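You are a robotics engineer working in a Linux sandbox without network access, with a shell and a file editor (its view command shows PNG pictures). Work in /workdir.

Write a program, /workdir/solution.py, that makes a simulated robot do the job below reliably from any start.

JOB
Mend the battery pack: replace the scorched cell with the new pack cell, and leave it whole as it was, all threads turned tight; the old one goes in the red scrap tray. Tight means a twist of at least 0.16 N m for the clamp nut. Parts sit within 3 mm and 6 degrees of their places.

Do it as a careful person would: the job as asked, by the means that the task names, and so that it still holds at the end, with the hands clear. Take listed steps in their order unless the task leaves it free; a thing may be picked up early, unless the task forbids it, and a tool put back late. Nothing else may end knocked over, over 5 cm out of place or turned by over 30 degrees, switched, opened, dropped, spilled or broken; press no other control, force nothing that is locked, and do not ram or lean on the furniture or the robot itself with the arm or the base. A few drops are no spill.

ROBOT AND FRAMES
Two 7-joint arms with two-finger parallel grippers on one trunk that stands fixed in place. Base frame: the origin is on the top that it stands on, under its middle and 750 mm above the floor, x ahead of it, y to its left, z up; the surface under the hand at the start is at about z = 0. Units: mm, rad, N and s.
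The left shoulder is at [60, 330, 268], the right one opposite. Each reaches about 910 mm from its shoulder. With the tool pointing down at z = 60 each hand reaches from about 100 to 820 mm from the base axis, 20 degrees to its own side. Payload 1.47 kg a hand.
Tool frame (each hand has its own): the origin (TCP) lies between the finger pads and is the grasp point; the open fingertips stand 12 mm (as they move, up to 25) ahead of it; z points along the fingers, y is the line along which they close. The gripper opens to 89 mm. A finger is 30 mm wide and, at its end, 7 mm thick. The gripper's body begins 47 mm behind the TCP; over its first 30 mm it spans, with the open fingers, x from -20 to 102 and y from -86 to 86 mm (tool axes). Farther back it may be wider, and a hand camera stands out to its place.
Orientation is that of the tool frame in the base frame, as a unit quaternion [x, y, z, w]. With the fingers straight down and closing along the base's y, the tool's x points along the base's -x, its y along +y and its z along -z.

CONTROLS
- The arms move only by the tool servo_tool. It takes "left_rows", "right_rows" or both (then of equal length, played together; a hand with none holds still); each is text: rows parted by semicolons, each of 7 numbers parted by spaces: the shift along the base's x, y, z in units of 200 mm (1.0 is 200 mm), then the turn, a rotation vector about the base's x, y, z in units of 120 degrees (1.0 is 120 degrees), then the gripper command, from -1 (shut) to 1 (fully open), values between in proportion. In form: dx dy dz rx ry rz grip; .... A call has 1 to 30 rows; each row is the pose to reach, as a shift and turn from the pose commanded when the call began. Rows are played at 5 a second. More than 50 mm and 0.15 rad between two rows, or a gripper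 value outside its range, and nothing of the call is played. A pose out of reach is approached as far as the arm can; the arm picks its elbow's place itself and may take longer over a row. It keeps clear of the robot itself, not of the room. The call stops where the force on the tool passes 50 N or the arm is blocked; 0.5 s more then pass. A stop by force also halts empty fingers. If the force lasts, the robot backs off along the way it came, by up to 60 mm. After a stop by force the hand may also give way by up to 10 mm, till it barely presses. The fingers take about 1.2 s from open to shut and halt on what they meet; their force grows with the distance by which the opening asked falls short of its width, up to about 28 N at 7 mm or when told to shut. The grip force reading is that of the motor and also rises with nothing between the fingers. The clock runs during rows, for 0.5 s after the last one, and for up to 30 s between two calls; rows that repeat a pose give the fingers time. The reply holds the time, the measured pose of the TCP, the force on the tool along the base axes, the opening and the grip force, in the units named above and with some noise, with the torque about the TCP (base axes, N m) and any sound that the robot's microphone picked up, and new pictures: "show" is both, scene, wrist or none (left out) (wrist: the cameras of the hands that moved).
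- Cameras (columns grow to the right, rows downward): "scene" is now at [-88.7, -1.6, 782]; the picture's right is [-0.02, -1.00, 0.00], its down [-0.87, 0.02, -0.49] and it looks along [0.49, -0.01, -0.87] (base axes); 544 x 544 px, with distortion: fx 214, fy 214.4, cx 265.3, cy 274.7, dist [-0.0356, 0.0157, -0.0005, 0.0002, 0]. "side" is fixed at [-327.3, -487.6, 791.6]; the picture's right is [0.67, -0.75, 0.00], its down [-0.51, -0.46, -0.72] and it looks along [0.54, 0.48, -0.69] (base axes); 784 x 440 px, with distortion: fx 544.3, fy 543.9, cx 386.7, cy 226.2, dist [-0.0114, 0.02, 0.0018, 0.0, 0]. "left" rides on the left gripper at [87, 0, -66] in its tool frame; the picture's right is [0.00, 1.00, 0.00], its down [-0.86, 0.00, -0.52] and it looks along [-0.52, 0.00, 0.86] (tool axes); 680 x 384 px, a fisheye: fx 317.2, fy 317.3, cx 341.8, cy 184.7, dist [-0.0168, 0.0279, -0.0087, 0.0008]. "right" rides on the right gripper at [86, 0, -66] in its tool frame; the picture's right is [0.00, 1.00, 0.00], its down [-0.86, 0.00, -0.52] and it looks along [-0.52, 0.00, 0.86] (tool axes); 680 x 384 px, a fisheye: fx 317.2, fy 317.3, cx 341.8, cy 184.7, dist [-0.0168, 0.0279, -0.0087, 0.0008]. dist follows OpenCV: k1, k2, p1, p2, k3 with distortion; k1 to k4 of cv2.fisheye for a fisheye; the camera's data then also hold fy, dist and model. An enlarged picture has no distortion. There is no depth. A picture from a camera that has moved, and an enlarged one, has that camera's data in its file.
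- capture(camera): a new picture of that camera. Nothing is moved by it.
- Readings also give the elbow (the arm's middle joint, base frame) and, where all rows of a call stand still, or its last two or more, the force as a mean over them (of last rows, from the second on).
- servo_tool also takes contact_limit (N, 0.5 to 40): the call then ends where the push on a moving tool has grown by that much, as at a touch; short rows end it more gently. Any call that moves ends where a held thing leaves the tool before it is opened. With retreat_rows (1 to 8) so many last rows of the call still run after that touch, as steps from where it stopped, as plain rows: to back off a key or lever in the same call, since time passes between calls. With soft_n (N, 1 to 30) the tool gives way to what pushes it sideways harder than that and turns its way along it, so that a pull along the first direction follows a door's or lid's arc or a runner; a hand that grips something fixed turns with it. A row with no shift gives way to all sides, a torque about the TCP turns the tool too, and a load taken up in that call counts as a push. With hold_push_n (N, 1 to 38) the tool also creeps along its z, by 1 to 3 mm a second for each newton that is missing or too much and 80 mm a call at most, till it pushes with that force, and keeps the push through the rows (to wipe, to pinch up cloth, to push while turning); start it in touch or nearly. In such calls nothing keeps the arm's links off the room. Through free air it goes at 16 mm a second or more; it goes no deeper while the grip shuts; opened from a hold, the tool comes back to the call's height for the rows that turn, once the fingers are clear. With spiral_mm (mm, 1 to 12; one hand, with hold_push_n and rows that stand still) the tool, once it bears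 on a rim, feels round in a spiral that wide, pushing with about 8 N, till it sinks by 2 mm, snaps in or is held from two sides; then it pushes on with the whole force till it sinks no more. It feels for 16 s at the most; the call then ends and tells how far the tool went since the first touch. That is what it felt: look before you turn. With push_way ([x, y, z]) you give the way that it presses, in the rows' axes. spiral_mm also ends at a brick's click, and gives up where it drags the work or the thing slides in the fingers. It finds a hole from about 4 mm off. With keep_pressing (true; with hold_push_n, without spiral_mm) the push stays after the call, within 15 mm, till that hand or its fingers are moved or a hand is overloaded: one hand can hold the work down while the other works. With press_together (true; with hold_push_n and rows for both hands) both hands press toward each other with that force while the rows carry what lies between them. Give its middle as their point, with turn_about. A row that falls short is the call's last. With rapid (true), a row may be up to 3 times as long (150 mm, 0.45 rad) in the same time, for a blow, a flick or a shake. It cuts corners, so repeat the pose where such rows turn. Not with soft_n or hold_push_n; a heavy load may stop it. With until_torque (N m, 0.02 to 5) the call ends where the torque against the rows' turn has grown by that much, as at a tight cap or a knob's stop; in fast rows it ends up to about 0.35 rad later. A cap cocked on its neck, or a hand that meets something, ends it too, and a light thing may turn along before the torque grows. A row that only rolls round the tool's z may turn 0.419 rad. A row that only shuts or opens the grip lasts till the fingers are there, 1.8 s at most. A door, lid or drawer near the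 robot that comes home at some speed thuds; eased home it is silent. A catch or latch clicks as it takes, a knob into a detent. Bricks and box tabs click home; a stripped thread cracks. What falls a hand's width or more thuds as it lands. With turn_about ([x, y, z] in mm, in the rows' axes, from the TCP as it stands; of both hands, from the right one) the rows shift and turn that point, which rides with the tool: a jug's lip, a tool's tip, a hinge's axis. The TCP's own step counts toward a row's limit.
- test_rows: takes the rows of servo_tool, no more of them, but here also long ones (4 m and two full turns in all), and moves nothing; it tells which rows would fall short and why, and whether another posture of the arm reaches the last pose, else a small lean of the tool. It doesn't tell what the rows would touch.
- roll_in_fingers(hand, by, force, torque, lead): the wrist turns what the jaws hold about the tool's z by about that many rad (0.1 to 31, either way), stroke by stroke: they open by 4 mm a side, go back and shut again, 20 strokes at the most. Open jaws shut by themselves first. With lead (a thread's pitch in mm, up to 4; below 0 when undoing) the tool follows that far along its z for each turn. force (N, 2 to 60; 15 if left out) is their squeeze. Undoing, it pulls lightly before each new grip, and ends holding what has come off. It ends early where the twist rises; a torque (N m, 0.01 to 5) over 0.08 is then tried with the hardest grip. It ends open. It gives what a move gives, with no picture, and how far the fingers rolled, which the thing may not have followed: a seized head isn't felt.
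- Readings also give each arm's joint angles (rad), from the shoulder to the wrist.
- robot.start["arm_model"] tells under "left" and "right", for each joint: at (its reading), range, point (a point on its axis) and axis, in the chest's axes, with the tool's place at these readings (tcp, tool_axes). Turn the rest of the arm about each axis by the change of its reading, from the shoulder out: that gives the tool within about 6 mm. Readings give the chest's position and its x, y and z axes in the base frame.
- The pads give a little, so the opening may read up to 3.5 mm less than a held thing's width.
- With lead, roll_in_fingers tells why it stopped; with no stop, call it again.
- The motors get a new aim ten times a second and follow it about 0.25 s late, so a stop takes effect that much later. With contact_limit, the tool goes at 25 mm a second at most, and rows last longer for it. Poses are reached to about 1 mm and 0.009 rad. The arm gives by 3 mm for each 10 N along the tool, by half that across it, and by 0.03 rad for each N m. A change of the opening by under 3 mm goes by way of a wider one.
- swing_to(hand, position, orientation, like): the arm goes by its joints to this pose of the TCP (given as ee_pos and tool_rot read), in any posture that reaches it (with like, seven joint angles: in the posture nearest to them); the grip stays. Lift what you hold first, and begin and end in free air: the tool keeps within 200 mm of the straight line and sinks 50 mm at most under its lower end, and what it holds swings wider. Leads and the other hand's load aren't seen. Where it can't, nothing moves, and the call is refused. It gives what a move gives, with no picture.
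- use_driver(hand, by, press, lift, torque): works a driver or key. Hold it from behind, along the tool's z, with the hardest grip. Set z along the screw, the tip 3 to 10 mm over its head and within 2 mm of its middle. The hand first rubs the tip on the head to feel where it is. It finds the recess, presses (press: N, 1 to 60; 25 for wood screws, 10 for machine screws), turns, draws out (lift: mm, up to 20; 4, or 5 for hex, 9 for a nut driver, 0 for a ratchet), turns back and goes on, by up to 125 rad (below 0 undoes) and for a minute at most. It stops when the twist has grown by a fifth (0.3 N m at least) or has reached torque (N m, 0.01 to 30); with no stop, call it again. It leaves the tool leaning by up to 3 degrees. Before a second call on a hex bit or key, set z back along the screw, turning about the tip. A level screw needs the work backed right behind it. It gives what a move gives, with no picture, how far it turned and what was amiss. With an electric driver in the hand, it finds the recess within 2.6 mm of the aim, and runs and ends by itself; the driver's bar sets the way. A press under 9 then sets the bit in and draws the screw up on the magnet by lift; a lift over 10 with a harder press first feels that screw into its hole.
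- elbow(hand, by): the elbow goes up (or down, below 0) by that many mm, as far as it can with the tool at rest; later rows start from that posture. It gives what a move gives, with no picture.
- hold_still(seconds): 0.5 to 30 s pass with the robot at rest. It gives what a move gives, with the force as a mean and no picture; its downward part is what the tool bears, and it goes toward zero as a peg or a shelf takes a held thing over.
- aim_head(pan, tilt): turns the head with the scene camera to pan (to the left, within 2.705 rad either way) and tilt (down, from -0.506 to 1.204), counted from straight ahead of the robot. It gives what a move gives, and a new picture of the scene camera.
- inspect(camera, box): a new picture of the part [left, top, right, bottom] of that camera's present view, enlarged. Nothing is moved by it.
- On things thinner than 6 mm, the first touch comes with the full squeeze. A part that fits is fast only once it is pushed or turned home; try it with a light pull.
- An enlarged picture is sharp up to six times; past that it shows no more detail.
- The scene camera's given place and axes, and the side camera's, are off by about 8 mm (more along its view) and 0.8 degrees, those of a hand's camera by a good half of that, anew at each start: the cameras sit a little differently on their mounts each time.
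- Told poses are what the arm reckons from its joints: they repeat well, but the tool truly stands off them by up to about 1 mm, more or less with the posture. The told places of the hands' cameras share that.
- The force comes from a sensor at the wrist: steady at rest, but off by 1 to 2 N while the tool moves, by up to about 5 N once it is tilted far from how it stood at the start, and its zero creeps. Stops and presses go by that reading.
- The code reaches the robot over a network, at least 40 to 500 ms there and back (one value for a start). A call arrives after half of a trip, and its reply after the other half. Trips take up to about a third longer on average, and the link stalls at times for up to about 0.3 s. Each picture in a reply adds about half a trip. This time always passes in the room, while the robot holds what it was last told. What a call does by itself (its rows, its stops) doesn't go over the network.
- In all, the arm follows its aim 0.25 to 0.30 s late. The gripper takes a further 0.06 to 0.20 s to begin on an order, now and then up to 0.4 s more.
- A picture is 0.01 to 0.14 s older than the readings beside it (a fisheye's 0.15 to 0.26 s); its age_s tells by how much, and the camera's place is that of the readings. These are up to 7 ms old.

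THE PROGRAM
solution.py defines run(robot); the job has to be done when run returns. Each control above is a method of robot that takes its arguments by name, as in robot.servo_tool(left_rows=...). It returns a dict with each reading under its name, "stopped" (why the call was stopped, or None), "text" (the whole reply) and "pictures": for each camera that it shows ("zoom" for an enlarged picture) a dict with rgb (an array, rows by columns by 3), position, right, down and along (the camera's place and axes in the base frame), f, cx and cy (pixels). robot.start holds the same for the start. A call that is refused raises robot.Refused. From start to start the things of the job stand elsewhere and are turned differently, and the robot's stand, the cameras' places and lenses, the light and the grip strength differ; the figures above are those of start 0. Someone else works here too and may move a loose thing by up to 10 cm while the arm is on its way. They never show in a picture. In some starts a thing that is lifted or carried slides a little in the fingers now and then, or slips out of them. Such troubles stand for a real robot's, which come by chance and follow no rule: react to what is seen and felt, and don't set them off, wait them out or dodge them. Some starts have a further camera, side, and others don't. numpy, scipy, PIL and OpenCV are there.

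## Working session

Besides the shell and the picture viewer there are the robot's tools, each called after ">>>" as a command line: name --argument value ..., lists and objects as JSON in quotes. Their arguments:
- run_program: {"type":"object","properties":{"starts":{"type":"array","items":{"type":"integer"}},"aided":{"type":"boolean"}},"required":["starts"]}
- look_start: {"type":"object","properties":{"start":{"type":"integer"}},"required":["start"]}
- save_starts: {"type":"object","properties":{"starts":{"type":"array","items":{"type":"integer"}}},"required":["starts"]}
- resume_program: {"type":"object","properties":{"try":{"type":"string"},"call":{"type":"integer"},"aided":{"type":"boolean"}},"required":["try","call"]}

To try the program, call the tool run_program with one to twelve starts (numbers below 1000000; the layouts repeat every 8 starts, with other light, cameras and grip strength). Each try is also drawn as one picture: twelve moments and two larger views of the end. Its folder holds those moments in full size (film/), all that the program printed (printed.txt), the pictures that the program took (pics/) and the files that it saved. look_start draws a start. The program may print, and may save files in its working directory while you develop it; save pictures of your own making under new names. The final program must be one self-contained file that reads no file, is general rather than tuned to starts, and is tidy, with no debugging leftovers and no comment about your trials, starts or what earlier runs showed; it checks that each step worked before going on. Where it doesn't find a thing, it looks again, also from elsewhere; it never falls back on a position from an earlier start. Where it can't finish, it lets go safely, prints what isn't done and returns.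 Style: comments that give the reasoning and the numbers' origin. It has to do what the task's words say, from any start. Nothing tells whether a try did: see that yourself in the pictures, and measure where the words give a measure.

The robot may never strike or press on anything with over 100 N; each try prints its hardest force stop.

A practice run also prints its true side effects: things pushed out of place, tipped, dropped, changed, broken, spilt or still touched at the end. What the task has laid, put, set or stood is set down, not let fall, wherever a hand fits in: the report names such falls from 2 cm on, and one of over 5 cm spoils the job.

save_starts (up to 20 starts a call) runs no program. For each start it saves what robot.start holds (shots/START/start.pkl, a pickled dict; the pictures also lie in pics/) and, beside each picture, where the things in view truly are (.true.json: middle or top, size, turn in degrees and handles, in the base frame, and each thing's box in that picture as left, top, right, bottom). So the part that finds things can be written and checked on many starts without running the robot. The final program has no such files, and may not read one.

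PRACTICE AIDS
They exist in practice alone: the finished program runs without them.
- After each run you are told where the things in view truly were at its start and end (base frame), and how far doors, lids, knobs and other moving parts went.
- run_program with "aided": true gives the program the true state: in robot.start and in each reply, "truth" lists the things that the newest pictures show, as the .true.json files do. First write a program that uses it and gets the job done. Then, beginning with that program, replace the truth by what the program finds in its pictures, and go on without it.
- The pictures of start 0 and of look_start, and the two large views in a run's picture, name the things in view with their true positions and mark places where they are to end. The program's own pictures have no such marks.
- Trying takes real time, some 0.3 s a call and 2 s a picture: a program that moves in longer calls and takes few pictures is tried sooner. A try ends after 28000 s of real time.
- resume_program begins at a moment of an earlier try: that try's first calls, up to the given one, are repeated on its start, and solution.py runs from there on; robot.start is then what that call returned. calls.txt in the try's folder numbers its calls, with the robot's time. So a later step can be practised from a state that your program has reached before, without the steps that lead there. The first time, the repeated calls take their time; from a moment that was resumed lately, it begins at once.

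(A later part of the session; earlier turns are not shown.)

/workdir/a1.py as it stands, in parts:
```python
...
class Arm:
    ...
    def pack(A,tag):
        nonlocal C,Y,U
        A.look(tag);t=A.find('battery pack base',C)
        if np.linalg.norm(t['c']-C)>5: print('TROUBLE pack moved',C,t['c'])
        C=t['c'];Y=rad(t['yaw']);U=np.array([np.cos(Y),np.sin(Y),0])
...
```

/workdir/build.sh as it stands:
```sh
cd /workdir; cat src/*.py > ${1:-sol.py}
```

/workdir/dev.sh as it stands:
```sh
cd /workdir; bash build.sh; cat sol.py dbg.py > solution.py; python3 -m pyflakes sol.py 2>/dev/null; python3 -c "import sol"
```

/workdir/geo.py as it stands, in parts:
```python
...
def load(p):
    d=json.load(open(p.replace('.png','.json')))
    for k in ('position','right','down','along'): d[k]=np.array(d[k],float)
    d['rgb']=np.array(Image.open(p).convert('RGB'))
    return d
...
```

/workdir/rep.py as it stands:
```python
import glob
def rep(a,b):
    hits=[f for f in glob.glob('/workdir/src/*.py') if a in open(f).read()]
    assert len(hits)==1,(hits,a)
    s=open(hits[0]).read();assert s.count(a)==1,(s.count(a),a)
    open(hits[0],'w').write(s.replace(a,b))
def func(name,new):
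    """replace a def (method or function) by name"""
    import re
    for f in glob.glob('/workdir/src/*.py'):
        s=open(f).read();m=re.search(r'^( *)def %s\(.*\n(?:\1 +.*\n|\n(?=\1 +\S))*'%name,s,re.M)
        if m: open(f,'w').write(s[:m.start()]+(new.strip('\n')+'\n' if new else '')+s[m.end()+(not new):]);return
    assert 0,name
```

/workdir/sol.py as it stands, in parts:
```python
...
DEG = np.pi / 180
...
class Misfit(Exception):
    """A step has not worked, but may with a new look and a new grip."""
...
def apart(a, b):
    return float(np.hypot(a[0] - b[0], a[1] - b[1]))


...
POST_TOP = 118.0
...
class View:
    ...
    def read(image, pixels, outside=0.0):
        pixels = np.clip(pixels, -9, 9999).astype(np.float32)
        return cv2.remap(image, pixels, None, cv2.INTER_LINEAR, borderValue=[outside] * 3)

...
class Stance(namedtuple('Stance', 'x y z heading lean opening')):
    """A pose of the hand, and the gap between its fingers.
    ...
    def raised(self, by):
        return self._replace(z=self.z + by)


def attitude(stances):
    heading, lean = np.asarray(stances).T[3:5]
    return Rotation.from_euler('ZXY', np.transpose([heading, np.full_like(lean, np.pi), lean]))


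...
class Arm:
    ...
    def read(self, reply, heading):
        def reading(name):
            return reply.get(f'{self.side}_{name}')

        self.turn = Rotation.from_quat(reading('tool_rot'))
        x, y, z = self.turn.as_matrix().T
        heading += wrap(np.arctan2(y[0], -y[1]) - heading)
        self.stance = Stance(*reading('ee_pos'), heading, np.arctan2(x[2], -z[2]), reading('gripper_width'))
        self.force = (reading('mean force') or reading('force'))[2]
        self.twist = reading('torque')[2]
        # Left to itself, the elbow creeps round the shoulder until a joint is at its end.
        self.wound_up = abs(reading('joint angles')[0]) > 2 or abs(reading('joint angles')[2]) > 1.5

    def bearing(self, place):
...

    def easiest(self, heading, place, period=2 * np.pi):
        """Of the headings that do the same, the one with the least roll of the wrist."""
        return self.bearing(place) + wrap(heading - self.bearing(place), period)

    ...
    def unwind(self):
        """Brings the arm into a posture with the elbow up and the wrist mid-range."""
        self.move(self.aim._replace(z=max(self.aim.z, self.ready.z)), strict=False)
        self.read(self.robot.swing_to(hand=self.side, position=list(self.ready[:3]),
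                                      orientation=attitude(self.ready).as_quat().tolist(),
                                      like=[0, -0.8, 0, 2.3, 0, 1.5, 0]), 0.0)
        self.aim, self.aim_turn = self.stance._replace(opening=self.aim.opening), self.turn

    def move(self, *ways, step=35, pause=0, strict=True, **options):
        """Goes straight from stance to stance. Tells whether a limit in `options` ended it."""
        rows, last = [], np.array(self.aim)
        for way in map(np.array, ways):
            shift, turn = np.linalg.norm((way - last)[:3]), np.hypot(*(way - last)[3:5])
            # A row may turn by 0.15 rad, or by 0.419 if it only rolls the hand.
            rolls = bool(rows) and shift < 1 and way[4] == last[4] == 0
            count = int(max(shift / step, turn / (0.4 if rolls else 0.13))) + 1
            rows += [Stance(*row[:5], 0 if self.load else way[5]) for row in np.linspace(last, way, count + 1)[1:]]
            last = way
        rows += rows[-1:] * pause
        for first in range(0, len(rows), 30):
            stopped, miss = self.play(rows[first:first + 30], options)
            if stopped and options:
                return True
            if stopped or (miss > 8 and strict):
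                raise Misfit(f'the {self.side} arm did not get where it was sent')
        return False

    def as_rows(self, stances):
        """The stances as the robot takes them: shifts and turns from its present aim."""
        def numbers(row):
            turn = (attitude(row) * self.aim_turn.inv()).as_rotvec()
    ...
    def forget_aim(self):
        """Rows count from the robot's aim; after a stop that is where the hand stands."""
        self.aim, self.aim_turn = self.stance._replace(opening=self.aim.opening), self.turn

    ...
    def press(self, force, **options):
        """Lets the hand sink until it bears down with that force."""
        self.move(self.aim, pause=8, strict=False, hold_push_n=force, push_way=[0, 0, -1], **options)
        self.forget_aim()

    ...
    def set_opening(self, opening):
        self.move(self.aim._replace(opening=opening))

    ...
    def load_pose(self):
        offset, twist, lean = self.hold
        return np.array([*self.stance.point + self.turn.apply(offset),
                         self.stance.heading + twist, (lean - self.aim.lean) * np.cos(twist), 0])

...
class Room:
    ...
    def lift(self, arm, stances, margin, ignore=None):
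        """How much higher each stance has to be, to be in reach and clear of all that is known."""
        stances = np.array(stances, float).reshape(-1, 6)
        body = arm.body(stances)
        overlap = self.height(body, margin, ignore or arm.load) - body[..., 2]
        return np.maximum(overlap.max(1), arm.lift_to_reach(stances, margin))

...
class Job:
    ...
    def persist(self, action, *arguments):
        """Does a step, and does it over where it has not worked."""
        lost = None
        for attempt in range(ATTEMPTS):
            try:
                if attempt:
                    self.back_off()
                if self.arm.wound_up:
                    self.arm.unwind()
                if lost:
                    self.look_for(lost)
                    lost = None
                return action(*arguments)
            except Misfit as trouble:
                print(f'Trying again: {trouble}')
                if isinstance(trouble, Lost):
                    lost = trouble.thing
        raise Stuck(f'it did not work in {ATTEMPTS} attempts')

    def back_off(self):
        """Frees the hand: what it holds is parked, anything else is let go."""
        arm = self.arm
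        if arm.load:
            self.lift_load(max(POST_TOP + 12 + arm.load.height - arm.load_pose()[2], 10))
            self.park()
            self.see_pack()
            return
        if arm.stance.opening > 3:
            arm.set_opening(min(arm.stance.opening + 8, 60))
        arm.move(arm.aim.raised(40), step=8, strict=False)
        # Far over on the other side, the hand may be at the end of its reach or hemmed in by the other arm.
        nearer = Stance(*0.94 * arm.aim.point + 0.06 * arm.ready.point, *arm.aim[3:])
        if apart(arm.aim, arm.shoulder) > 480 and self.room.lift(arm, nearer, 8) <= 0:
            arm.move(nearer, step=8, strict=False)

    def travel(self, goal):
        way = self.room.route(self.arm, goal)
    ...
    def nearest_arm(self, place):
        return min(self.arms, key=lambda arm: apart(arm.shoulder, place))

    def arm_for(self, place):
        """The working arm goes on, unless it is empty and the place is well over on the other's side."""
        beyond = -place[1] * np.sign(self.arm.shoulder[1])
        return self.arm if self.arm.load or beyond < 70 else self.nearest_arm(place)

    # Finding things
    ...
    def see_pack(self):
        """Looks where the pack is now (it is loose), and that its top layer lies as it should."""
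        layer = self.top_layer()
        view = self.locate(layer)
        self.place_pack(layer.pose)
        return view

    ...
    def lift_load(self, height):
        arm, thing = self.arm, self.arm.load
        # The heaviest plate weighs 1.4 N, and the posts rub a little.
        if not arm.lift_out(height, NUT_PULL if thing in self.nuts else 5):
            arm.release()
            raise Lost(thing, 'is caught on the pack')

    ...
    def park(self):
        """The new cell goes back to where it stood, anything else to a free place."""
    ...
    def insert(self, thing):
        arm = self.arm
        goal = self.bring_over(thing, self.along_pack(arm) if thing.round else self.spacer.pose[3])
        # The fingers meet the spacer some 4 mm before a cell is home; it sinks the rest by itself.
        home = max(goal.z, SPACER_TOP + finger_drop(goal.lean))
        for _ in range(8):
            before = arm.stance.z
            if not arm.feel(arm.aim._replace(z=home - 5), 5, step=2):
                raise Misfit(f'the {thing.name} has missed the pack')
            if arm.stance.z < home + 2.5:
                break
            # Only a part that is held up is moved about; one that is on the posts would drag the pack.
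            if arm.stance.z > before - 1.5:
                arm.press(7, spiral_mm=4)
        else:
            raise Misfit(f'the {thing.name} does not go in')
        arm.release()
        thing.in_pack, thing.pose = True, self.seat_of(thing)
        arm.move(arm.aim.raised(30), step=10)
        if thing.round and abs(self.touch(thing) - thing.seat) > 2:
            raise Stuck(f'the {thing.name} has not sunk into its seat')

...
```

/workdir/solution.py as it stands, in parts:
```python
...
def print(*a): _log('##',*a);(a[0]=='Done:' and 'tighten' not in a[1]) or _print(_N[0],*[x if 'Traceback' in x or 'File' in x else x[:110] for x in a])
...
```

```bash
cd /workdir && awk '$1>=219 && $1<=226' runs/074_start134/log.txt | cut -c1-250
cat > p76.py <<'E'
from rep import *
rep('''        self.read(self.robot.swing_to(hand=self.side, position=list(self.ready[:3]),
                                      orientation=attitude(self.ready).as_quat().tolist(),
                                      like=[0, -0.8, 0, 2.3, 0, 1.5, 0]), 0.0)
        self.aim, self.aim_turn = self.stance._replace(opening=self.aim.opening), self.turn
''','''        self.swing(self.ready, [0, -0.8, 0, 2.3, 0, 1.5, 0])

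    def swing(self, stance, joints):
        self.read(self.robot.swing_to(hand=self.side, position=list(stance[:3]),
                                      orientation=attitude(stance).as_quat().tolist(), like=joints), stance.heading)
        self.forget_aim()
''')
rep('''                raise Misfit(f'the {self.side} arm did not get where it was sent')
        return False
''','''                raise Misfit(f'the {self.side} arm did not get where it was sent')
        # With its first joint near 0, the resting arm leaves the other hand no room over the nearer post.
        if ways[-1] is self.rest and self.joints[0] < 0.4 and not self.load:
            self.swing(self.rest, [0.5, -0.9, -0.5, 2.1, -0.4, 1.8, 0])
        return False
''')
rep('''        # Left to itself, the elbow creeps round the shoulder until a joint is at its end.
        self.wound_up = abs(reading('joint angles')[0]) > 2 or abs(reading('joint angles')[2]) > 1.5
''','''        self.joints = reading('joint angles')
        # Left to itself, the elbow creeps round the shoulder until a joint is at its end.
        self.wound_up = abs(self.joints[0]) > 2 or abs(self.joints[2]) > 1.5
''')
func('back_off','''    def back_off(self):
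        """Frees the hand: what it holds is parked, anything else is let go."""
        arm = self.arm
        if arm.load:
            self.lift_load(max(POST_TOP + 12 + arm.load.height - arm.load_pose()[2], 10))
        else:
            if arm.stance.opening > 3:
                arm.set_opening(min(arm.stance.opening + 8, 60))
            arm.move(arm.aim.raised(40), step=8, strict=False)
        # Well over on the other side, the hand may be at the end of its reach or hemmed in by the other arm.
        nearer = Stance(*0.94 * arm.aim.point + 0.06 * arm.ready.point, *arm.aim[3:])
        if arm.is_across(arm.aim) and self.room.lift(arm, nearer, 8) <= 0:
            arm.move(nearer, step=8, strict=False)
        if arm.load:
            self.park()
            self.see_pack()
''')
rep('''        beyond = -place[1] * np.sign(self.arm.shoulder[1])
        return self.arm if self.arm.load or beyond < 70 else self.nearest_arm(place)
''','''        return self.other_arm if self.arm.is_across(place) and not self.arm.load else self.arm
''')
rep('''    def easiest(self''','''    def is_across(self, place):
        return place[1] * np.sign(self.shoulder[1]) <= -70

    def easiest(self''')
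rep('''            # Only a part that is held up is moved about; one that is on the posts would drag the pack.
            if arm.stance.z > before - 1.5:
                arm.press(7, spiral_mm=4)
        else:
            raise Misfit(f'the {thing.name} does not go in')
''','''            if arm.stance.z < before - 1.5:
                continue                # it only rubbed, and is still sinking
            # A plate that rests on a post's tip stops at least 10 mm short. One that is
            # lower is on both posts, and moving it about would drag the pack along.
            if not thing.round and arm.stance.z < home + 7:
                arm.press(7)
                break
            arm.press(7, spiral_mm=4)
            if apart(arm.stance, goal) > 10:
                raise Misfit(f'the {thing.name} does not find its way in')
        else:
            raise Misfit(f'the {thing.name} does not go in')
''')
E
python3 p76.py && bash build.sh && awk 'length>120' sol.py; diff -r src src_bak74 | grep -c '^[<>]'; sed -n '/def back_off/,/def travel/p' sol.py
cat sol.py > solution.py; cat >> solution.py <<'E'


def run(robot):
    j=Job(robot);l,r=j.arms
    for a in j.arms:
        a.unwind();a.move(a.rest,pause=1);print(a.side,a.joints,a.stance)
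    import re
    for a,b,s in ((l,r,1),(r,l,-1)):
      for like in ([0,-.7,-.3,2.1,-.2,1.7,-.3],[.3,-.8,-.5,2.1,-.3,1.8,-.1],[0.5, -0.9, -0.5, 2.1, -0.4, 1.8, 0],[0.8,-1.1,-.6,2.1,-.6,2,.3]):
        a.swing(a.rest,like);out=[]
        for x in (106,120):
          for z in (135,165,200):
            t=robot.test_rows(**b.as_rows([Stance(x,s*y,z,s*100*DEG,0,34) for y in range(70,160,10)]))['text']
            m=re.search(r'short: row (\d+)',t);out.append(60+10*int(m.group(1)) if m else None)
        print(a.side,a.joints[0],out)
E
```

```text
219 t465 take_off/take/grasp/set_opening r [130.8 41.4 100.9] f [-0. 0.4 0.1] tq 0.01 w 17.9 g 28.0 q [ 0.8 -0.1 0.6 2.5 0.1 0.7 -0.2]  
220 t466 take_off/take/lift_load/lift_out r [130.6 41.2 102.8] f [ 0. 0.2 -1.1] tq 0.0 w 17.9 g 27.6 q [ 0.8 -0.1 0.6 2.5 0.1 0.7 -0.2]  
221 t468 take_off/take/lift_load/lift_out r [130.7 41.3 106. ] f [0.2 0.2 0.6] tq 0.0 w 0.0 g 22.7 q [ 0.8 -0.1 0.6 2.5 0.1 0.7 -0.2]  
221 t468 ## Trying again: the bus bar slipped out of the fingers
222 t468 back_off r [130.6 41. 106. ] f [-0.1 0.5 0.6] tq 0.01 w 0.0 g 22.9 q [ 0.8 -0.1 0.6 2.5 0.1 0.7 -0.2] stopped in row 1 (right hand): the held thing left the tool; the commanded pose is now the measured one 
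222 t468 ## Trying again: the right arm did not get where it was sent
223 t470 back_off r [130.4 41.7 146.3] f [0.3 0.7 0.1] tq 0.0 w 0.0 g 22.7 q [ 0.8 -0.2 0.6 2.5 0.2 0.8 -0.2]  
224 t472 look_for/locate/lookouts/travel r [130.5 40.9 176.1] f [0.2 0.3 0.4] tq 0.0 w 38.0 g 0.0 q [ 0.8 -0.3 0.6 2.4 0.2 0.9 -0.2]  
225 t472 look_for/locate/look capture
226 t472 look_for/locate/spot/new/sight/zoom inspect
226 t472 SIGHT bus bar [130.4 40.5 81. 84. 0. ] 0.94 0.94 0.94 0.94 
52
    def back_off(self):
        """Frees the hand: what it holds is parked, anything else is let go."""
        arm = self.arm
        if arm.load:
            self.lift_load(max(POST_TOP + 12 + arm.load.height - arm.load_pose()[2], 10))
        else:
            if arm.stance.opening > 3:
                arm.set_opening(min(arm.stance.opening + 8, 60))
            arm.move(arm.aim.raised(40), step=8, strict=False)
        # Well over on the other side, the hand may be at the end of its reach or hemmed in by the other arm.
        nearer = Stance(*0.94 * arm.aim.point + 0.06 * arm.ready.point, *arm.aim[3:])
        if arm.is_across(arm.aim) and self.room.lift(arm, nearer, 8) <= 0:
            arm.move(nearer, step=8, strict=False)
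        if arm.load:
            self.park()
            self.see_pack()

    def travel(self, goal):
```

>>> run_program --starts '[0]' --aided true

```text
start 0: the program ran to its end; ended at 28 s after 64 calls; force stops 0; side effects: none; picture: runs/075_start0/film.png
truly, at the start (base frame, mm): battery pack base middle [125.0, 43.0, 59.0], turned -83.0 degrees; pack cell middle [121.0, 81.0, 42.0], turned -83.0 degrees; pack cell middle [124.0, 56.0, 42.0], turned -83.0 degrees; pack cell middle [221.0, 313.0, 37.0], turned -66.0 degrees; pack cell middle [130.0, 4.0, 42.0], turned -83.0 degrees; cell spacer middle [125.0, 43.0, 60.0], turned -83.0 degrees; copper bus bar middle [125.0, 43.0, 78.0], turned -83.0 degrees; pressure pad middle [125.0, 43.0, 85.0], turned -83.0 degrees; protection board middle [125.0, 43.0, 94.0], turned -83.0 degrees; pack lid middle [125.0, 43.0, 102.0], turned -83.0 degrees; clamp nut middle [118.0, 106.0, 114.0], turned -83.0 degrees; clamp nut middle [133.0, -21.0, 114.0], turned -83.0 degrees; scorched cell middle [127.0, 30.0, 42.0], turned -83.0 degrees; red scrap tray top [200.0, -357.0, 4.0], turned -75.0 degrees; dust blower middle [328.0, 335.0, 56.0], turned -85.0 degrees; leaflet middle [319.0, 2.0, 133.0], turned -90.0 degrees
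truly, at the end (base frame, mm): battery pack base middle [125.0, 43.0, 59.0], turned -83.0 degrees; pack cell middle [121.0, 81.0, 42.0], turned -83.0 degrees; pack cell middle [124.0, 56.0, 42.0], turned -83.0 degrees; pack cell middle [221.0, 313.0, 37.0], turned -66.0 degrees; pack cell middle [130.0, 4.0, 42.0], turned -83.0 degrees; cell spacer middle [125.0, 43.0, 60.0], turned -83.0 degrees; copper bus bar middle [125.0, 43.0, 78.0], turned -83.0 degrees; pressure pad middle [125.0, 43.0, 85.0], turned -83.0 degrees; protection board middle [125.0, 43.0, 94.0], turned -83.0 degrees; pack lid middle [125.0, 43.0, 102.0], turned -83.0 degrees; clamp nut middle [118.0, 106.0, 114.0], turned -83.0 degrees; clamp nut middle [133.0, -21.0, 114.0], turned -83.0 degrees; scorched cell middle [127.0, 30.0, 42.0], turned -83.0 degrees; red scrap tray top [200.0, -357.0, 4.0], turned -75.0 degrees; green t-shirt middle [318.0, 535.0, 37.0], its own corners (two of the hem, then the upper outer ends) [[291.0, 504.0, 6.0], [302.0, 562.0, 5.0], [287.0, 624.0, 5.0], [356.0, 489.0, 5.0]], the middle of its top edge [331.0, 594.0, 41.0], 20% lying open; dust blower middle [328.0, 335.0, 56.0], turned -85.0 degrees
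left [0.463, -0.894, -0.532, 2.096, -0.422, 1.84, -0.01] Stance(x=279.9, y=478.7, z=399.8, heading=np.float64(-1.9999999998354667e-06), lean=np.float64(0.0020000013333317333), opening=59.9)
right [0.461, -0.894, -0.532, 2.096, -0.421, 1.838, -0.01] Stance(x=280.1, y=-478.7, z=399.7, heading=np.float64(7.999999999785956e-06), lean=np.float64(0.004000010666615467), opening=59.9)
left -0.038 [120, 100, 100, 130, 100, 110]
left 0.258 [150, 110, 120, None, 140, 140]
left 0.461 [None, 140, 140, None, 150, 150]
left 0.771 [None, None, None, None, None, None]
right -0.037 [120, 100, 100, 130, 100, 100]
right 0.257 [150, 110, 120, None, 140, 140]
right 0.457 [None, 140, 140, None, 150, 150]
right 0.773 [None, None, None, None, None, None]
```

```bash
cd /workdir && bash dev.sh && python3 -c "import ast;ast.parse(open('solution.py').read())" && cp -r src src_bak76 && sed -n '/def insert/,/def touch/p' sol.py && grep -n "arm_for\|nearest_arm\|\.rest" sol.py; tail -n 3 solution.py
```

```text
    def insert(self, thing):
        arm = self.arm
        goal = self.bring_over(thing, self.along_pack(arm) if thing.round else self.spacer.pose[3])
        # The fingers meet the spacer some 4 mm before a cell is home; it sinks the rest by itself.
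        home = max(goal.z, SPACER_TOP + finger_drop(goal.lean))
        for _ in range(8):
            before = arm.stance.z
            if not arm.feel(arm.aim._replace(z=home - 5), 5, step=2):
                raise Misfit(f'the {thing.name} has missed the pack')
            if arm.stance.z < home + 2.5:
                break
            if arm.stance.z < before - 1.5:
                continue                # it only rubbed, and is still sinking
            # A plate that rests on a post's tip stops at least 10 mm short. One that is
            # lower is on both posts, and moving it about would drag the pack along.
            if not thing.round and arm.stance.z < home + 7:
                arm.press(7)
                break
            arm.press(7, spiral_mm=4)
            if apart(arm.stance, goal) > 10:
                raise Misfit(f'the {thing.name} does not find its way in')
        else:
            raise Misfit(f'the {thing.name} does not go in')
        arm.release()
        thing.in_pack, thing.pose = True, self.seat_of(thing)
        arm.move(arm.aim.raised(30), step=10)
        if thing.round and abs(self.touch(thing) - thing.seat) > 2:
            raise Stuck(f'the {thing.name} has not sunk into its seat')

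    def touch(self, thing, reach=13):
544:        self.rest = self.ready._replace(x=280.0, y=1.45 * self.shoulder[1])
638:        if ways[-1] is self.rest and self.joints[0] < 0.4 and not self.load:
639:            self.swing(self.rest, [0.5, -0.9, -0.5, 2.1, -0.4, 1.8, 0])
1022:            self.travel(self.arm.rest)
1030:        if arm is not self.arm and apart(self.arm.aim, self.arm.rest) > 10:
1031:            self.travel(self.arm.rest)
1038:    def nearest_arm(self, place):
1041:    def arm_for(self, place):
1060:        self.travel(arm.rest)
1252:            self.use(self.arm_for(place))
1268:                self.use(self.arm_for(thing.pose))
1443:            helper.move(helper.aim._replace(z=waiting.z), waiting, helper.rest)
1515:            self.use(self.nearest_arm(self.tray.pose))
1529:            self.use(self.nearest_arm(self.tray.pose))
1740:        self.travel(self.arm.rest)
    except Exception:
        import traceback;_log(traceback.format_exc());raise
Job.persist=_persist2
```

>>> run_program --starts '[136,137,138,139,140,141,142,143,144,145]'

```text
start 136: the program ran to its end; ended at 733 s after 389 calls; force stops 0; side effects: none; picture: runs/076_start136/film.png
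truly, at the start (base frame, mm): battery pack base middle [125.0, 43.0, 59.0], turned -83.0 degrees; pack cell middle [121.0, 81.0, 42.0], turned -83.0 degrees; pack cell middle [124.0, 56.0, 42.0], turned -83.0 degrees; pack cell middle [221.0, 313.0, 37.0], turned -66.0 degrees; pack cell middle [130.0, 4.0, 42.0], turned -83.0 degrees; cell spacer middle [125.0, 43.0, 60.0], turned -83.0 degrees; copper bus bar middle [125.0, 43.0, 78.0], turned -83.0 degrees; pressure pad middle [125.0, 43.0, 85.0], turned -83.0 degrees; protection board middle [125.0, 43.0, 94.0], turned -83.0 degrees; pack lid middle [125.0, 43.0, 102.0], turned -83.0 degrees; clamp nut middle [118.0, 106.0, 114.0], turned -83.0 degrees; clamp nut middle [133.0, -21.0, 114.0], turned -83.0 degrees; scorched cell middle [127.0, 30.0, 42.0], turned -83.0 degrees; red scrap tray top [200.0, -357.0, 4.0], turned -75.0 degrees; dust blower middle [328.0, 335.0, 56.0], turned -85.0 degrees; leaflet middle [319.0, 2.0, 133.0], turned -90.0 degrees
truly, at the end (base frame, mm): battery pack base middle [126.0, 42.0, 59.0], turned -83.0 degrees; pack cell middle [121.0, 80.0, 43.0], turned -83.0 degrees; pack cell middle [124.0, 54.0, 43.0], turned -83.0 degrees; pack cell middle [128.0, 28.0, 43.0], turned -4.0 degrees; pack cell middle [130.0, 3.0, 43.0], turned -83.0 degrees; cell spacer middle [126.0, 41.0, 60.0], turned -83.0 degrees; copper bus bar middle [303.0, -367.0, 3.0], turned -90.0 degrees; pressure pad middle [338.0, -385.0, 4.0], turned -92.0 degrees; protection board middle [432.0, -547.0, 6.0], turned 90.0 degrees; pack lid middle [505.0, -535.0, 5.0], turned 90.0 degrees; clamp nut middle [241.0, -499.0, 8.0], turned 91.0 degrees; clamp nut middle [301.0, -475.0, 8.0], turned 103.0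 degrees; scorched cell middle [200.0, -358.0, 37.0], turned 169.0 degrees; red scrap tray top [200.0, -357.0, 4.0], turned -75.0 degrees; green t-shirt middle [318.0, 535.0, 37.0], its own corners (two of the hem, then the upper outer ends) [[291.0, 504.0, 6.0], [302.0, 562.0, 5.0], [287.0, 623.0, 5.0], [356.0, 489.0, 5.0]], the middle of its top edge [331.0, 594.0, 41.0], 20% lying open; dust blower middle [328.0, 335.0, 56.0], turned -85.0 degrees
298 Trying again: the bus bar slipped out of the fingers
313 Trying again: the fingers met something on their way down
323 Trying again: the fingers met something on their way down
333 Trying again: the fingers met something on their way down
343 Trying again: the fingers met something on their way down
353 Trying again: the fingers met something on their way down
363 Trying again: the fingers met something on their way down
374 Trying again: the fingers met something on their way down
385 Trying again: the fingers met something on their way down
385 Giving up: it did not work in 9 attempts
385 Not done: fitting the bus bar; fitting the pressure pad; fitting the protection board; fitting the lid; screwing on the

start 137: the program ran to its end; ended at 1203 s after 630 calls; force stops 0; side effects: none; picture: runs/076_start137/film.png
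truly, at the start (base frame, mm): battery pack base middle [131.0, 45.0, 59.0], turned -83.0 degrees; pack cell middle [126.0, 83.0, 42.0], turned -83.0 degrees; pack cell middle [129.0, 58.0, 42.0], turned -83.0 degrees; pack cell middle [170.0, 326.0, 37.0], turned -86.0 degrees; pack cell middle [136.0, 6.0, 42.0], turned -83.0 degrees; cell spacer middle [131.0, 45.0, 60.0], turned -83.0 degrees; copper bus bar middle [131.0, 45.0, 78.0], turned -83.0 degrees; pressure pad middle [131.0, 45.0, 85.0], turned -83.0 degrees; protection board middle [131.0, 45.0, 94.0], turned -83.0 degrees; pack lid middle [131.0, 45.0, 102.0], turned -83.0 degrees; clamp nut middle [123.0, 108.0, 114.0], turned -83.0 degrees; clamp nut middle [139.0, -19.0, 114.0], turned -83.0 degrees; scorched cell middle [132.0, 32.0, 42.0], turned -83.0 degrees; red scrap tray top [189.0, -347.0, 4.0], turned -124.0 degrees; leaflet middle [318.0, 15.0, 133.0], turned -90.0 degrees; dust blower middle [328.0, 335.0, 56.0], turned -85.0 degrees
truly, at the end (base frame, mm): battery pack base middle [135.0, 41.0, 59.0], turned -87.0 degrees; pack cell middle [133.0, 80.0, 42.0], turned -87.0 degrees; pack cell middle [134.0, 54.0, 42.0], turned -87.0 degrees; pack cell middle [136.0, 28.0, 42.0], turned -171.0 degrees; pack cell middle [137.0, 2.0, 42.0], turned -87.0 degrees; cell spacer middle [135.0, 41.0, 60.0], turned -87.0 degrees; pressure pad middle [135.0, 41.0, 85.0], turned -87.0 degrees; protection board middle [135.0, 42.0, 94.0], turned -87.0 degrees; pack lid middle [135.0, 41.0, 102.0], turned -87.0 degrees; clamp nut middle [132.0, 105.0, 114.0], turned 7.0 degrees; clamp nut middle [138.0, -23.0, 114.0], turned 98.0 degrees; scorched cell middle [189.0, -348.0, 37.0], turned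 173.0 degrees; red scrap tray top [189.0, -347.0, 4.0], turned -124.0 degrees; green t-shirt middle [318.0, 535.0, 37.0], its own corners (two of the hem, then the upper outer ends) [[291.0, 504.0, 6.0], [302.0, 562.0, 5.0], [287.0, 623.0, 5.0], [356.0, 489.0, 5.0]], the middle of its top edge [331.0, 594.0, 41.0], 20% lying open; dust blower middle [328.0, 335.0, 56.0], turned -85.0 degrees; washing basket middle [198.0, 540.0, 30.0], turned -90.0 degrees
627 Done: tightening the nuts

start 138: the program ran to its end; ended at 1263 s after 613 calls; force stops 0; side effects: none; picture: runs/076_start138/film.png
truly, at the start (base frame, mm): battery pack base middle [139.0, 31.0, 59.0], turned -95.0 degrees; pack cell middle [142.0, 70.0, 42.0], turned -95.0 degrees; pack cell middle [140.0, 44.0, 42.0], turned -95.0 degrees; pack cell middle [200.0, 304.0, 37.0], turned -57.0 degrees; pack cell middle [135.0, -8.0, 42.0], turned -95.0 degrees; cell spacer middle [139.0, 31.0, 60.0], turned -95.0 degrees; copper bus bar middle [139.0, 31.0, 78.0], turned -95.0 degrees; pressure pad middle [139.0, 31.0, 85.0], turned -95.0 degrees; protection board middle [139.0, 31.0, 94.0], turned -95.0 degrees; pack lid middle [139.0, 31.0, 102.0], turned -95.0 degrees; clamp nut middle [145.0, 95.0, 114.0], turned -95.0 degrees; clamp nut middle [133.0, -33.0, 114.0], turned -95.0 degrees; scorched cell middle [137.0, 18.0, 42.0], turned -95.0 degrees; red scrap tray top [210.0, -329.0, 4.0], turned -106.0 degrees; dust blower middle [328.0, 335.0, 56.0], turned -85.0 degrees; leaflet middle [318.0, 15.0, 133.0], turned -90.0 degrees
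truly, at the end (base frame, mm): battery pack base middle [140.0, 31.0, 59.0], turned -96.0 degrees; pack cell middle [144.0, 70.0, 42.0], turned -96.0 degrees; pack cell middle [141.0, 44.0, 42.0], turned -96.0 degrees; pack cell middle [139.0, 18.0, 42.0], turned -136.0 degrees; pack cell middle [136.0, -7.0, 42.0], turned -96.0 degrees; cell spacer middle [140.0, 31.0, 60.0], turned -96.0 degrees; copper bus bar middle [140.0, 31.0, 78.0], turned -96.0 degrees; pressure pad middle [140.0, 31.0, 85.0], turned -96.0 degrees; protection board middle [140.0, 31.0, 94.0], turned -96.0 degrees; pack lid middle [140.0, 31.0, 102.0], turned -96.0 degrees; clamp nut middle [147.0, 95.0, 114.0], turned 105.0 degrees; clamp nut middle [134.0, -33.0, 114.0], turned 85.0 degrees; scorched cell middle [210.0, -330.0, 37.0], turned -171.0 degrees; red scrap tray top [210.0, -329.0, 4.0], turned -106.0 degrees; green t-shirt middle [318.0, 535.0, 37.0], its own corners (two of the hem, then the upper outer ends) [[291.0, 504.0, 6.0], [302.0, 562.0, 5.0], [287.0, 624.0, 5.0], [356.0, 489.0, 5.0]], the middle of its top edge [331.0, 594.0, 41.0], 20% lying open; dust blower middle [328.0, 335.0, 56.0], turned -85.0 degrees
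609 Done: tightening the nuts

start 139: the program ran to its end; ended at 1245 s after 696 calls; force stops 0; side effects: none; picture: runs/076_start139/film.png
truly, at the start (base frame, mm): battery pack base middle [108.0, -10.0, 59.0], turned -89.0 degrees; pack cell middle [107.0, 29.0, 42.0], turned -89.0 degrees; pack cell middle [108.0, 3.0, 42.0], turned -89.0 degrees; pack cell middle [201.0, 337.0, 37.0], turned -112.0 degrees; pack cell middle [109.0, -49.0, 42.0], turned -89.0 degrees; cell spacer middle [108.0, -10.0, 60.0], turned -89.0 degrees; copper bus bar middle [108.0, -10.0, 78.0], turned -89.0 degrees; pressure pad middle [108.0, -10.0, 85.0], turned -89.0 degrees; protection board middle [108.0, -10.0, 94.0], turned -89.0 degrees; pack lid middle [108.0, -10.0, 102.0], turned -89.0 degrees; clamp nut middle [106.0, 54.0, 114.0], turned -89.0 degrees; clamp nut middle [110.0, -74.0, 114.0], turned -89.0 degrees; scorched cell middle [108.0, -23.0, 42.0], turned -89.0 degrees; red scrap tray top [204.0, -347.0, 4.0], turned -64.0 degrees; leaflet middle [301.0, -9.0, 133.0], turned -89.0 degrees; folded t-shirt middle [540.0, 98.0, 31.0], turned 1.0 degrees
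truly, at the end (base frame, mm): battery pack base middle [76.0, 7.0, 59.0], turned -125.0 degrees; pack cell middle [99.0, 39.0, 42.0], turned -125.0 degrees; pack cell middle [83.0, 17.0, 42.0], turned -125.0 degrees; pack cell middle [68.0, -4.0, 42.0], turned 156.0 degrees; pack cell middle [53.0, -25.0, 42.0], turned -125.0 degrees; cell spacer middle [76.0, 7.0, 60.0], turned -126.0 degrees; copper bus bar middle [76.0, 7.0, 78.0], turned -125.0 degrees; pressure pad middle [75.0, 6.0, 85.0], turned -125.0 degrees; protection board middle [76.0, 7.0, 94.0], turned -125.0 degrees; pack lid middle [76.0, 7.0, 102.0], turned -125.0 degrees; clamp nut middle [113.0, 59.0, 114.0], turned 87.0 degrees; clamp nut middle [39.0, -46.0, 114.0], turned 20.0 degrees; scorched cell middle [205.0, -347.0, 37.0], turned 174.0 degrees; red scrap tray top [204.0, -347.0, 4.0], turned -64.0 degrees; green t-shirt middle [318.0, 535.0, 37.0], its own corners (two of the hem, then the upper outer ends) [[291.0, 504.0, 6.0], [302.0, 562.0, 5.0], [287.0, 624.0, 5.0], [356.0, 489.0, 5.0]], the middle of its top edge [331.0, 594.0, 41.0], 20% lying open; dust blower middle [328.0, 335.0, 56.0], turned -85.0 degrees
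475 Trying again: the left nut has been moved
490 Trying again: the left nut has been moved
694 Giving up: the right nut is tight, but not at the height that it had
694 Not done: tightening the nuts

start 140: the program ran to its end; ended at 1203 s after 633 calls; force stops 0; side effects: none; picture: runs/076_start140/film.png
truly, at the start (base frame, mm): battery pack base middle [136.0, 47.0, 59.0], turned -99.0 degrees; pack cell middle [142.0, 86.0, 42.0], turned -99.0 degrees; pack cell middle [138.0, 60.0, 42.0], turned -99.0 degrees; pack cell middle [219.0, 300.0, 37.0], turned -82.0 degrees; pack cell middle [130.0, 9.0, 42.0], turned -99.0 degrees; cell spacer middle [136.0, 47.0, 60.0], turned -99.0 degrees; copper bus bar middle [136.0, 47.0, 78.0], turned -99.0 degrees; pressure pad middle [136.0, 47.0, 85.0], turned -99.0 degrees; protection board middle [136.0, 47.0, 94.0], turned -99.0 degrees; pack lid middle [136.0, 47.0, 102.0], turned -99.0 degrees; clamp nut middle [146.0, 110.0, 114.0], turned -99.0 degrees; clamp nut middle [126.0, -16.0, 114.0], turned -99.0 degrees; scorched cell middle [134.0, 34.0, 42.0], turned -99.0 degrees; red scrap tray top [183.0, -311.0, 4.0], turned -97.0 degrees; leaflet middle [318.0, 15.0, 133.0], turned -90.0 degrees; dust blower middle [328.0, 335.0, 56.0], turned -85.0 degrees
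truly, at the end (base frame, mm): battery pack base middle [135.0, 50.0, 59.0], turned -99.0 degrees; pack cell middle [141.0, 89.0, 42.0], turned -98.0 degrees; pack cell middle [137.0, 63.0, 42.0], turned -98.0 degrees; pack cell middle [134.0, 37.0, 42.0], turned -20.0 degrees; pack cell middle [129.0, 12.0, 42.0], turned -98.0 degrees; cell spacer middle [135.0, 50.0, 60.0], turned -99.0 degrees; copper bus bar middle [135.0, 50.0, 78.0], turned -99.0 degrees; pressure pad middle [135.0, 50.0, 85.0], turned -99.0 degrees; protection board middle [135.0, 50.0, 94.0], turned -99.0 degrees; pack lid middle [135.0, 50.0, 102.0], turned -99.0 degrees; clamp nut middle [145.0, 113.0, 114.0], turned -16.0 degrees; clamp nut middle [126.0, -13.0, 114.0], turned 111.0 degrees; scorched cell middle [183.0, -311.0, 37.0], turned -171.0 degrees; red scrap tray top [183.0, -311.0, 4.0], turned -97.0 degrees; green t-shirt middle [318.0, 535.0, 37.0], its own corners (two of the hem, then the upper outer ends) [[291.0, 504.0, 6.0], [302.0, 562.0, 5.0], [287.0, 624.0, 5.0], [356.0, 489.0, 5.0]], the middle of its top edge [331.0, 594.0, 41.0], 20% lying open; dust blower middle [328.0, 335.0, 56.0], turned -85.0 degrees
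158 Trying again: the protection board slipped out of the fingers
629 Done: tightening the nuts

start 141: the program ran to its end; ended at 1148 s after 621 calls; force stops 0; side effects: none; picture: runs/076_start141/film.png
truly, at the start (base frame, mm): battery pack base middle [143.0, 35.0, 59.0], turned -93.0 degrees; pack cell middle [145.0, 74.0, 42.0], turned -93.0 degrees; pack cell middle [144.0, 48.0, 42.0], turned -93.0 degrees; pack cell middle [225.0, 306.0, 37.0], turned -77.0 degrees; pack cell middle [141.0, -4.0, 42.0], turned -93.0 degrees; cell spacer middle [143.0, 35.0, 60.0], turned -93.0 degrees; copper bus bar middle [143.0, 35.0, 78.0], turned -93.0 degrees; pressure pad middle [143.0, 35.0, 85.0], turned -93.0 degrees; protection board middle [143.0, 35.0, 94.0], turned -93.0 degrees; pack lid middle [143.0, 35.0, 102.0], turned -93.0 degrees; clamp nut middle [146.0, 99.0, 114.0], turned -93.0 degrees; clamp nut middle [140.0, -29.0, 114.0], turned -93.0 degrees; scorched cell middle [143.0, 22.0, 42.0], turned -93.0 degrees; red scrap tray top [225.0, -331.0, 4.0], turned -59.0 degrees; leaflet middle [318.0, 15.0, 133.0], turned -90.0 degrees; cloth tray middle [543.0, -255.0, 11.0], turned -90.0 degrees
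truly, at the end (base frame, mm): battery pack base middle [142.0, 34.0, 59.0], turned -93.0 degrees; pack cell middle [144.0, 73.0, 42.0], turned -93.0 degrees; pack cell middle [142.0, 47.0, 42.0], turned -92.0 degrees; pack cell middle [141.0, 21.0, 42.0], turned -15.0 degrees; pack cell middle [140.0, -5.0, 42.0], turned -92.0 degrees; cell spacer middle [142.0, 34.0, 60.0], turned -93.0 degrees; copper bus bar middle [142.0, 35.0, 78.0], turned -93.0 degrees; pressure pad middle [142.0, 34.0, 85.0], turned -93.0 degrees; protection board middle [142.0, 34.0, 94.0], turned -93.0 degrees; pack lid middle [141.0, 34.0, 102.0], turned -93.0 degrees; clamp nut middle [145.0, 98.0, 114.0], turned -7.0 degrees; clamp nut middle [139.0, -30.0, 114.0], turned -79.0 degrees; scorched cell middle [224.0, -332.0, 37.0], turned -180.0 degrees; red scrap tray top [225.0, -331.0, 4.0], turned -59.0 degrees; green t-shirt middle [318.0, 535.0, 37.0], its own corners (two of the hem, then the upper outer ends) [[291.0, 504.0, 6.0], [302.0, 562.0, 5.0], [287.0, 624.0, 5.0], [356.0, 489.0, 5.0]], the middle of its top edge [331.0, 594.0, 41.0], 20% lying open; dust blower middle [328.0, 335.0, 56.0], turned -85.0 degrees
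617 Done: tightening the nuts

start 142: the program ran to its end; ended at 1193 s after 640 calls; force stops 0; side effects: none; picture: runs/076_start142/film.png
truly, at the start (base frame, mm): battery pack base middle [131.0, 42.0, 59.0], turned -96.0 degrees; pack cell middle [135.0, 80.0, 42.0], turned -96.0 degrees; pack cell middle [132.0, 55.0, 42.0], turned -96.0 degrees; pack cell middle [224.0, 338.0, 37.0], turned -88.0 degrees; pack cell middle [127.0, 3.0, 42.0], turned -96.0 degrees; cell spacer middle [131.0, 42.0, 60.0], turned -96.0 degrees; copper bus bar middle [131.0, 42.0, 78.0], turned -96.0 degrees; pressure pad middle [131.0, 42.0, 85.0], turned -96.0 degrees; protection board middle [131.0, 42.0, 94.0], turned -96.0 degrees; pack lid middle [131.0, 42.0, 102.0], turned -96.0 degrees; clamp nut middle [137.0, 105.0, 114.0], turned -96.0 degrees; clamp nut middle [124.0, -22.0, 114.0], turned -96.0 degrees; scorched cell middle [129.0, 29.0, 42.0], turned -96.0 degrees; red scrap tray top [200.0, -299.0, 4.0], turned -116.0 degrees; dust blower middle [328.0, 335.0, 56.0], turned -85.0 degrees; leaflet middle [318.0, 15.0, 133.0], turned -90.0 degrees
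truly, at the end (base frame, mm): battery pack base middle [133.0, 41.0, 59.0], turned -100.0 degrees; pack cell middle [140.0, 79.0, 42.0], turned -100.0 degrees; pack cell middle [135.0, 54.0, 42.0], turned -100.0 degrees; pack cell middle [131.0, 28.0, 42.0], turned -52.0 degrees; pack cell middle [126.0, 2.0, 42.0], turned -100.0 degrees; cell spacer middle [133.0, 41.0, 60.0], turned -100.0 degrees; copper bus bar middle [133.0, 41.0, 78.0], turned -100.0 degrees; pressure pad middle [133.0, 41.0, 85.0], turned -100.0 degrees; protection board middle [133.0, 41.0, 94.0], turned -100.0 degrees; pack lid middle [132.0, 40.0, 102.0], turned -100.0 degrees; clamp nut middle [144.0, 104.0, 114.0], turned -11.0 degrees; clamp nut middle [122.0, -22.0, 114.0], turned 80.0 degrees; scorched cell middle [200.0, -299.0, 37.0], turned -167.0 degrees; red scrap tray top [200.0, -299.0, 4.0], turned -116.0 degrees; green t-shirt middle [318.0, 535.0, 37.0], its own corners (two of the hem, then the upper outer ends) [[291.0, 504.0, 6.0], [302.0, 562.0, 5.0], [287.0, 624.0, 5.0], [356.0, 489.0, 5.0]], the middle of its top edge [331.0, 594.0, 41.0], 20% lying open; dust blower middle [328.0, 335.0, 56.0], turned -85.0 degrees
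324 Trying again: the pressure pad has been moved
636 Done: tightening the nuts

start 143: the program ran to its end; ended at 1283 s after 676 calls; force stops 0; side effects: none; picture: runs/076_start143/film.png
truly, at the start (base frame, mm): battery pack base middle [125.0, 14.0, 59.0], turned -82.0 degrees; pack cell middle [120.0, 52.0, 42.0], turned -82.0 degrees; pack cell middle [123.0, 27.0, 42.0], turned -82.0 degrees; pack cell middle [170.0, 324.0, 37.0], turned -109.0 degrees; pack cell middle [130.0, -25.0, 42.0], turned -82.0 degrees; cell spacer middle [125.0, 14.0, 60.0], turned -82.0 degrees; copper bus bar middle [125.0, 14.0, 78.0], turned -82.0 degrees; pressure pad middle [125.0, 14.0, 85.0], turned -82.0 degrees; protection board middle [125.0, 14.0, 94.0], turned -82.0 degrees; pack lid middle [125.0, 14.0, 102.0], turned -82.0 degrees; clamp nut middle [117.0, 77.0, 114.0], turned -82.0 degrees; clamp nut middle [133.0, -50.0, 114.0], turned -82.0 degrees; scorched cell middle [127.0, 1.0, 42.0], turned -82.0 degrees; red scrap tray top [223.0, -371.0, 4.0], turned -105.0 degrees; leaflet middle [318.0, 15.0, 133.0], turned -90.0 degrees; folded t-shirt middle [540.0, 98.0, 31.0], turned 1.0 degrees
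truly, at the end (base frame, mm): battery pack base middle [121.0, 16.0, 59.0], turned -84.0 degrees; pack cell middle [117.0, 54.0, 42.0], turned -84.0 degrees; pack cell middle [120.0, 29.0, 42.0], turned -83.0 degrees; pack cell middle [122.0, 3.0, 42.0], turned 180.0 degrees; pack cell middle [125.0, -23.0, 42.0], turned -84.0 degrees; cell spacer middle [121.0, 16.0, 60.0], turned -84.0 degrees; pressure pad middle [121.0, 16.0, 85.0], turned -84.0 degrees; protection board middle [121.0, 16.0, 94.0], turned -84.0 degrees; pack lid middle [121.0, 16.0, 102.0], turned -84.0 degrees; clamp nut middle [114.0, 79.0, 114.0], turned 7.0 degrees; clamp nut middle [128.0, -48.0, 114.0], turned 117.0 degrees; scorched cell middle [222.0, -371.0, 37.0], turned 166.0 degrees; red scrap tray top [223.0, -371.0, 4.0], turned -105.0 degrees; green t-shirt middle [318.0, 535.0, 37.0], its own corners (two of the hem, then the upper outer ends) [[291.0, 504.0, 6.0], [302.0, 562.0, 5.0], [287.0, 623.0, 5.0], [356.0, 489.0, 5.0]], the middle of its top edge [331.0, 594.0, 41.0], 20% lying open; dust blower middle [328.0, 335.0, 56.0], turned -85.0 degrees; washing basket middle [198.0, 540.0, 30.0], turned -90.0 degrees
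301 Trying again: the bus bar has been moved
672 Done: tightening the nuts

start 144: the program ran to its end; ended at 1354 s after 659 calls; force stops 0; side effects: none; picture: runs/076_start144/film.png
truly, at the start (base frame, mm): battery pack base middle [125.0, 43.0, 59.0], turned -83.0 degrees; pack cell middle [121.0, 81.0, 42.0], turned -83.0 degrees; pack cell middle [124.0, 56.0, 42.0], turned -83.0 degrees; pack cell middle [221.0, 313.0, 37.0], turned -66.0 degrees; pack cell middle [130.0, 4.0, 42.0], turned -83.0 degrees; cell spacer middle [125.0, 43.0, 60.0], turned -83.0 degrees; copper bus bar middle [125.0, 43.0, 78.0], turned -83.0 degrees; pressure pad middle [125.0, 43.0, 85.0], turned -83.0 degrees; protection board middle [125.0, 43.0, 94.0], turned -83.0 degrees; pack lid middle [125.0, 43.0, 102.0], turned -83.0 degrees; clamp nut middle [118.0, 106.0, 114.0], turned -83.0 degrees; clamp nut middle [133.0, -21.0, 114.0], turned -83.0 degrees; scorched cell middle [127.0, 30.0, 42.0], turned -83.0 degrees; red scrap tray top [200.0, -357.0, 4.0], turned -75.0 degrees; leaflet middle [319.0, 2.0, 133.0], turned -90.0 degrees; dust blower middle [328.0, 335.0, 56.0], turned -85.0 degrees
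truly, at the end (base frame, mm): battery pack base middle [124.0, 43.0, 59.0], turned -83.0 degrees; pack cell middle [119.0, 82.0, 42.0], turned -83.0 degrees; pack cell middle [123.0, 56.0, 42.0], turned -83.0 degrees; pack cell middle [126.0, 30.0, 42.0], turned -3.0 degrees; pack cell middle [129.0, 5.0, 42.0], turned -83.0 degrees; cell spacer middle [125.0, 43.0, 60.0], turned -83.0 degrees; copper bus bar middle [124.0, 44.0, 78.0], turned -83.0 degrees; pressure pad middle [124.0, 44.0, 85.0], turned -83.0 degrees; protection board middle [124.0, 44.0, 94.0], turned -83.0 degrees; pack lid middle [124.0, 44.0, 102.0], turned -83.0 degrees; clamp nut middle [116.0, 107.0, 114.0], turned 5.0 degrees; clamp nut middle [132.0, -20.0, 114.0], turned 102.0 degrees; scorched cell middle [200.0, -357.0, 37.0], turned 169.0 degrees; red scrap tray top [200.0, -357.0, 4.0], turned -75.0 degrees; green t-shirt middle [318.0, 535.0, 37.0], its own corners (two of the hem, then the upper outer ends) [[291.0, 504.0, 6.0], [302.0, 562.0, 5.0], [287.0, 624.0, 5.0], [356.0, 489.0, 5.0]], the middle of its top edge [331.0, 594.0, 41.0], 20% lying open; dust blower middle [328.0, 335.0, 56.0], turned -85.0 degrees
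294 Trying again: the bus bar has been moved
655 Done: tightening the nuts

start 145: the program ran to its end; ended at 1213 s after 688 calls; force stops 0; side effects: none; picture: runs/076_start145/film.png
truly, at the start (base frame, mm): battery pack base middle [131.0, 45.0, 59.0], turned -83.0 degrees; pack cell middle [126.0, 83.0, 42.0], turned -83.0 degrees; pack cell middle [129.0, 58.0, 42.0], turned -83.0 degrees; pack cell middle [170.0, 326.0, 37.0], turned -86.0 degrees; pack cell middle [136.0, 6.0, 42.0], turned -83.0 degrees; cell spacer middle [131.0, 45.0, 60.0], turned -83.0 degrees; copper bus bar middle [131.0, 45.0, 78.0], turned -83.0 degrees; pressure pad middle [131.0, 45.0, 85.0], turned -83.0 degrees; protection board middle [131.0, 45.0, 94.0], turned -83.0 degrees; pack lid middle [131.0, 45.0, 102.0], turned -83.0 degrees; clamp nut middle [123.0, 108.0, 114.0], turned -83.0 degrees; clamp nut middle [139.0, -19.0, 114.0], turned -83.0 degrees; scorched cell middle [132.0, 32.0, 42.0], turned -83.0 degrees; red scrap tray top [189.0, -347.0, 4.0], turned -124.0 degrees; leaflet middle [318.0, 15.0, 133.0], turned -90.0 degrees; dust blower middle [328.0, 335.0, 56.0], turned -85.0 degrees
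truly, at the end (base frame, mm): battery pack base middle [128.0, 52.0, 59.0], turned -79.0 degrees; pack cell middle [120.0, 90.0, 42.0], turned -79.0 degrees; pack cell middle [125.0, 64.0, 42.0], turned -79.0 degrees; pack cell middle [129.0, 39.0, 42.0], turned -151.0 degrees; pack cell middle [134.0, 13.0, 42.0], turned -79.0 degrees; cell spacer middle [127.0, 51.0, 60.0], turned -80.0 degrees; copper bus bar middle [127.0, 52.0, 78.0], turned -80.0 degrees; pressure pad middle [127.0, 52.0, 85.0], turned -80.0 degrees; protection board middle [127.0, 52.0, 94.0], turned -80.0 degrees; pack lid middle [127.0, 52.0, 102.0], turned -79.0 degrees; clamp nut middle [116.0, 114.0, 114.0], turned -4.0 degrees; clamp nut middle [139.0, -11.0, 114.0], turned 68.0 degrees; scorched cell middle [190.0, -347.0, 37.0], turned 173.0 degrees; red scrap tray top [189.0, -347.0, 4.0], turned -124.0 degrees; green t-shirt middle [318.0, 535.0, 37.0], its own corners (two of the hem, then the upper outer ends) [[291.0, 504.0, 6.0], [302.0, 562.0, 5.0], [287.0, 624.0, 5.0], [356.0, 489.0, 5.0]], the middle of its top edge [331.0, 594.0, 41.0], 20% lying open; dust blower middle [328.0, 335.0, 56.0], turned -85.0 degrees
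277 Trying again: the new cell does not show clearly in the fingers
309 Trying again: the new cell does not show clearly in the fingers
443 Trying again: the lid has been moved
684 Done: tightening the nuts
```

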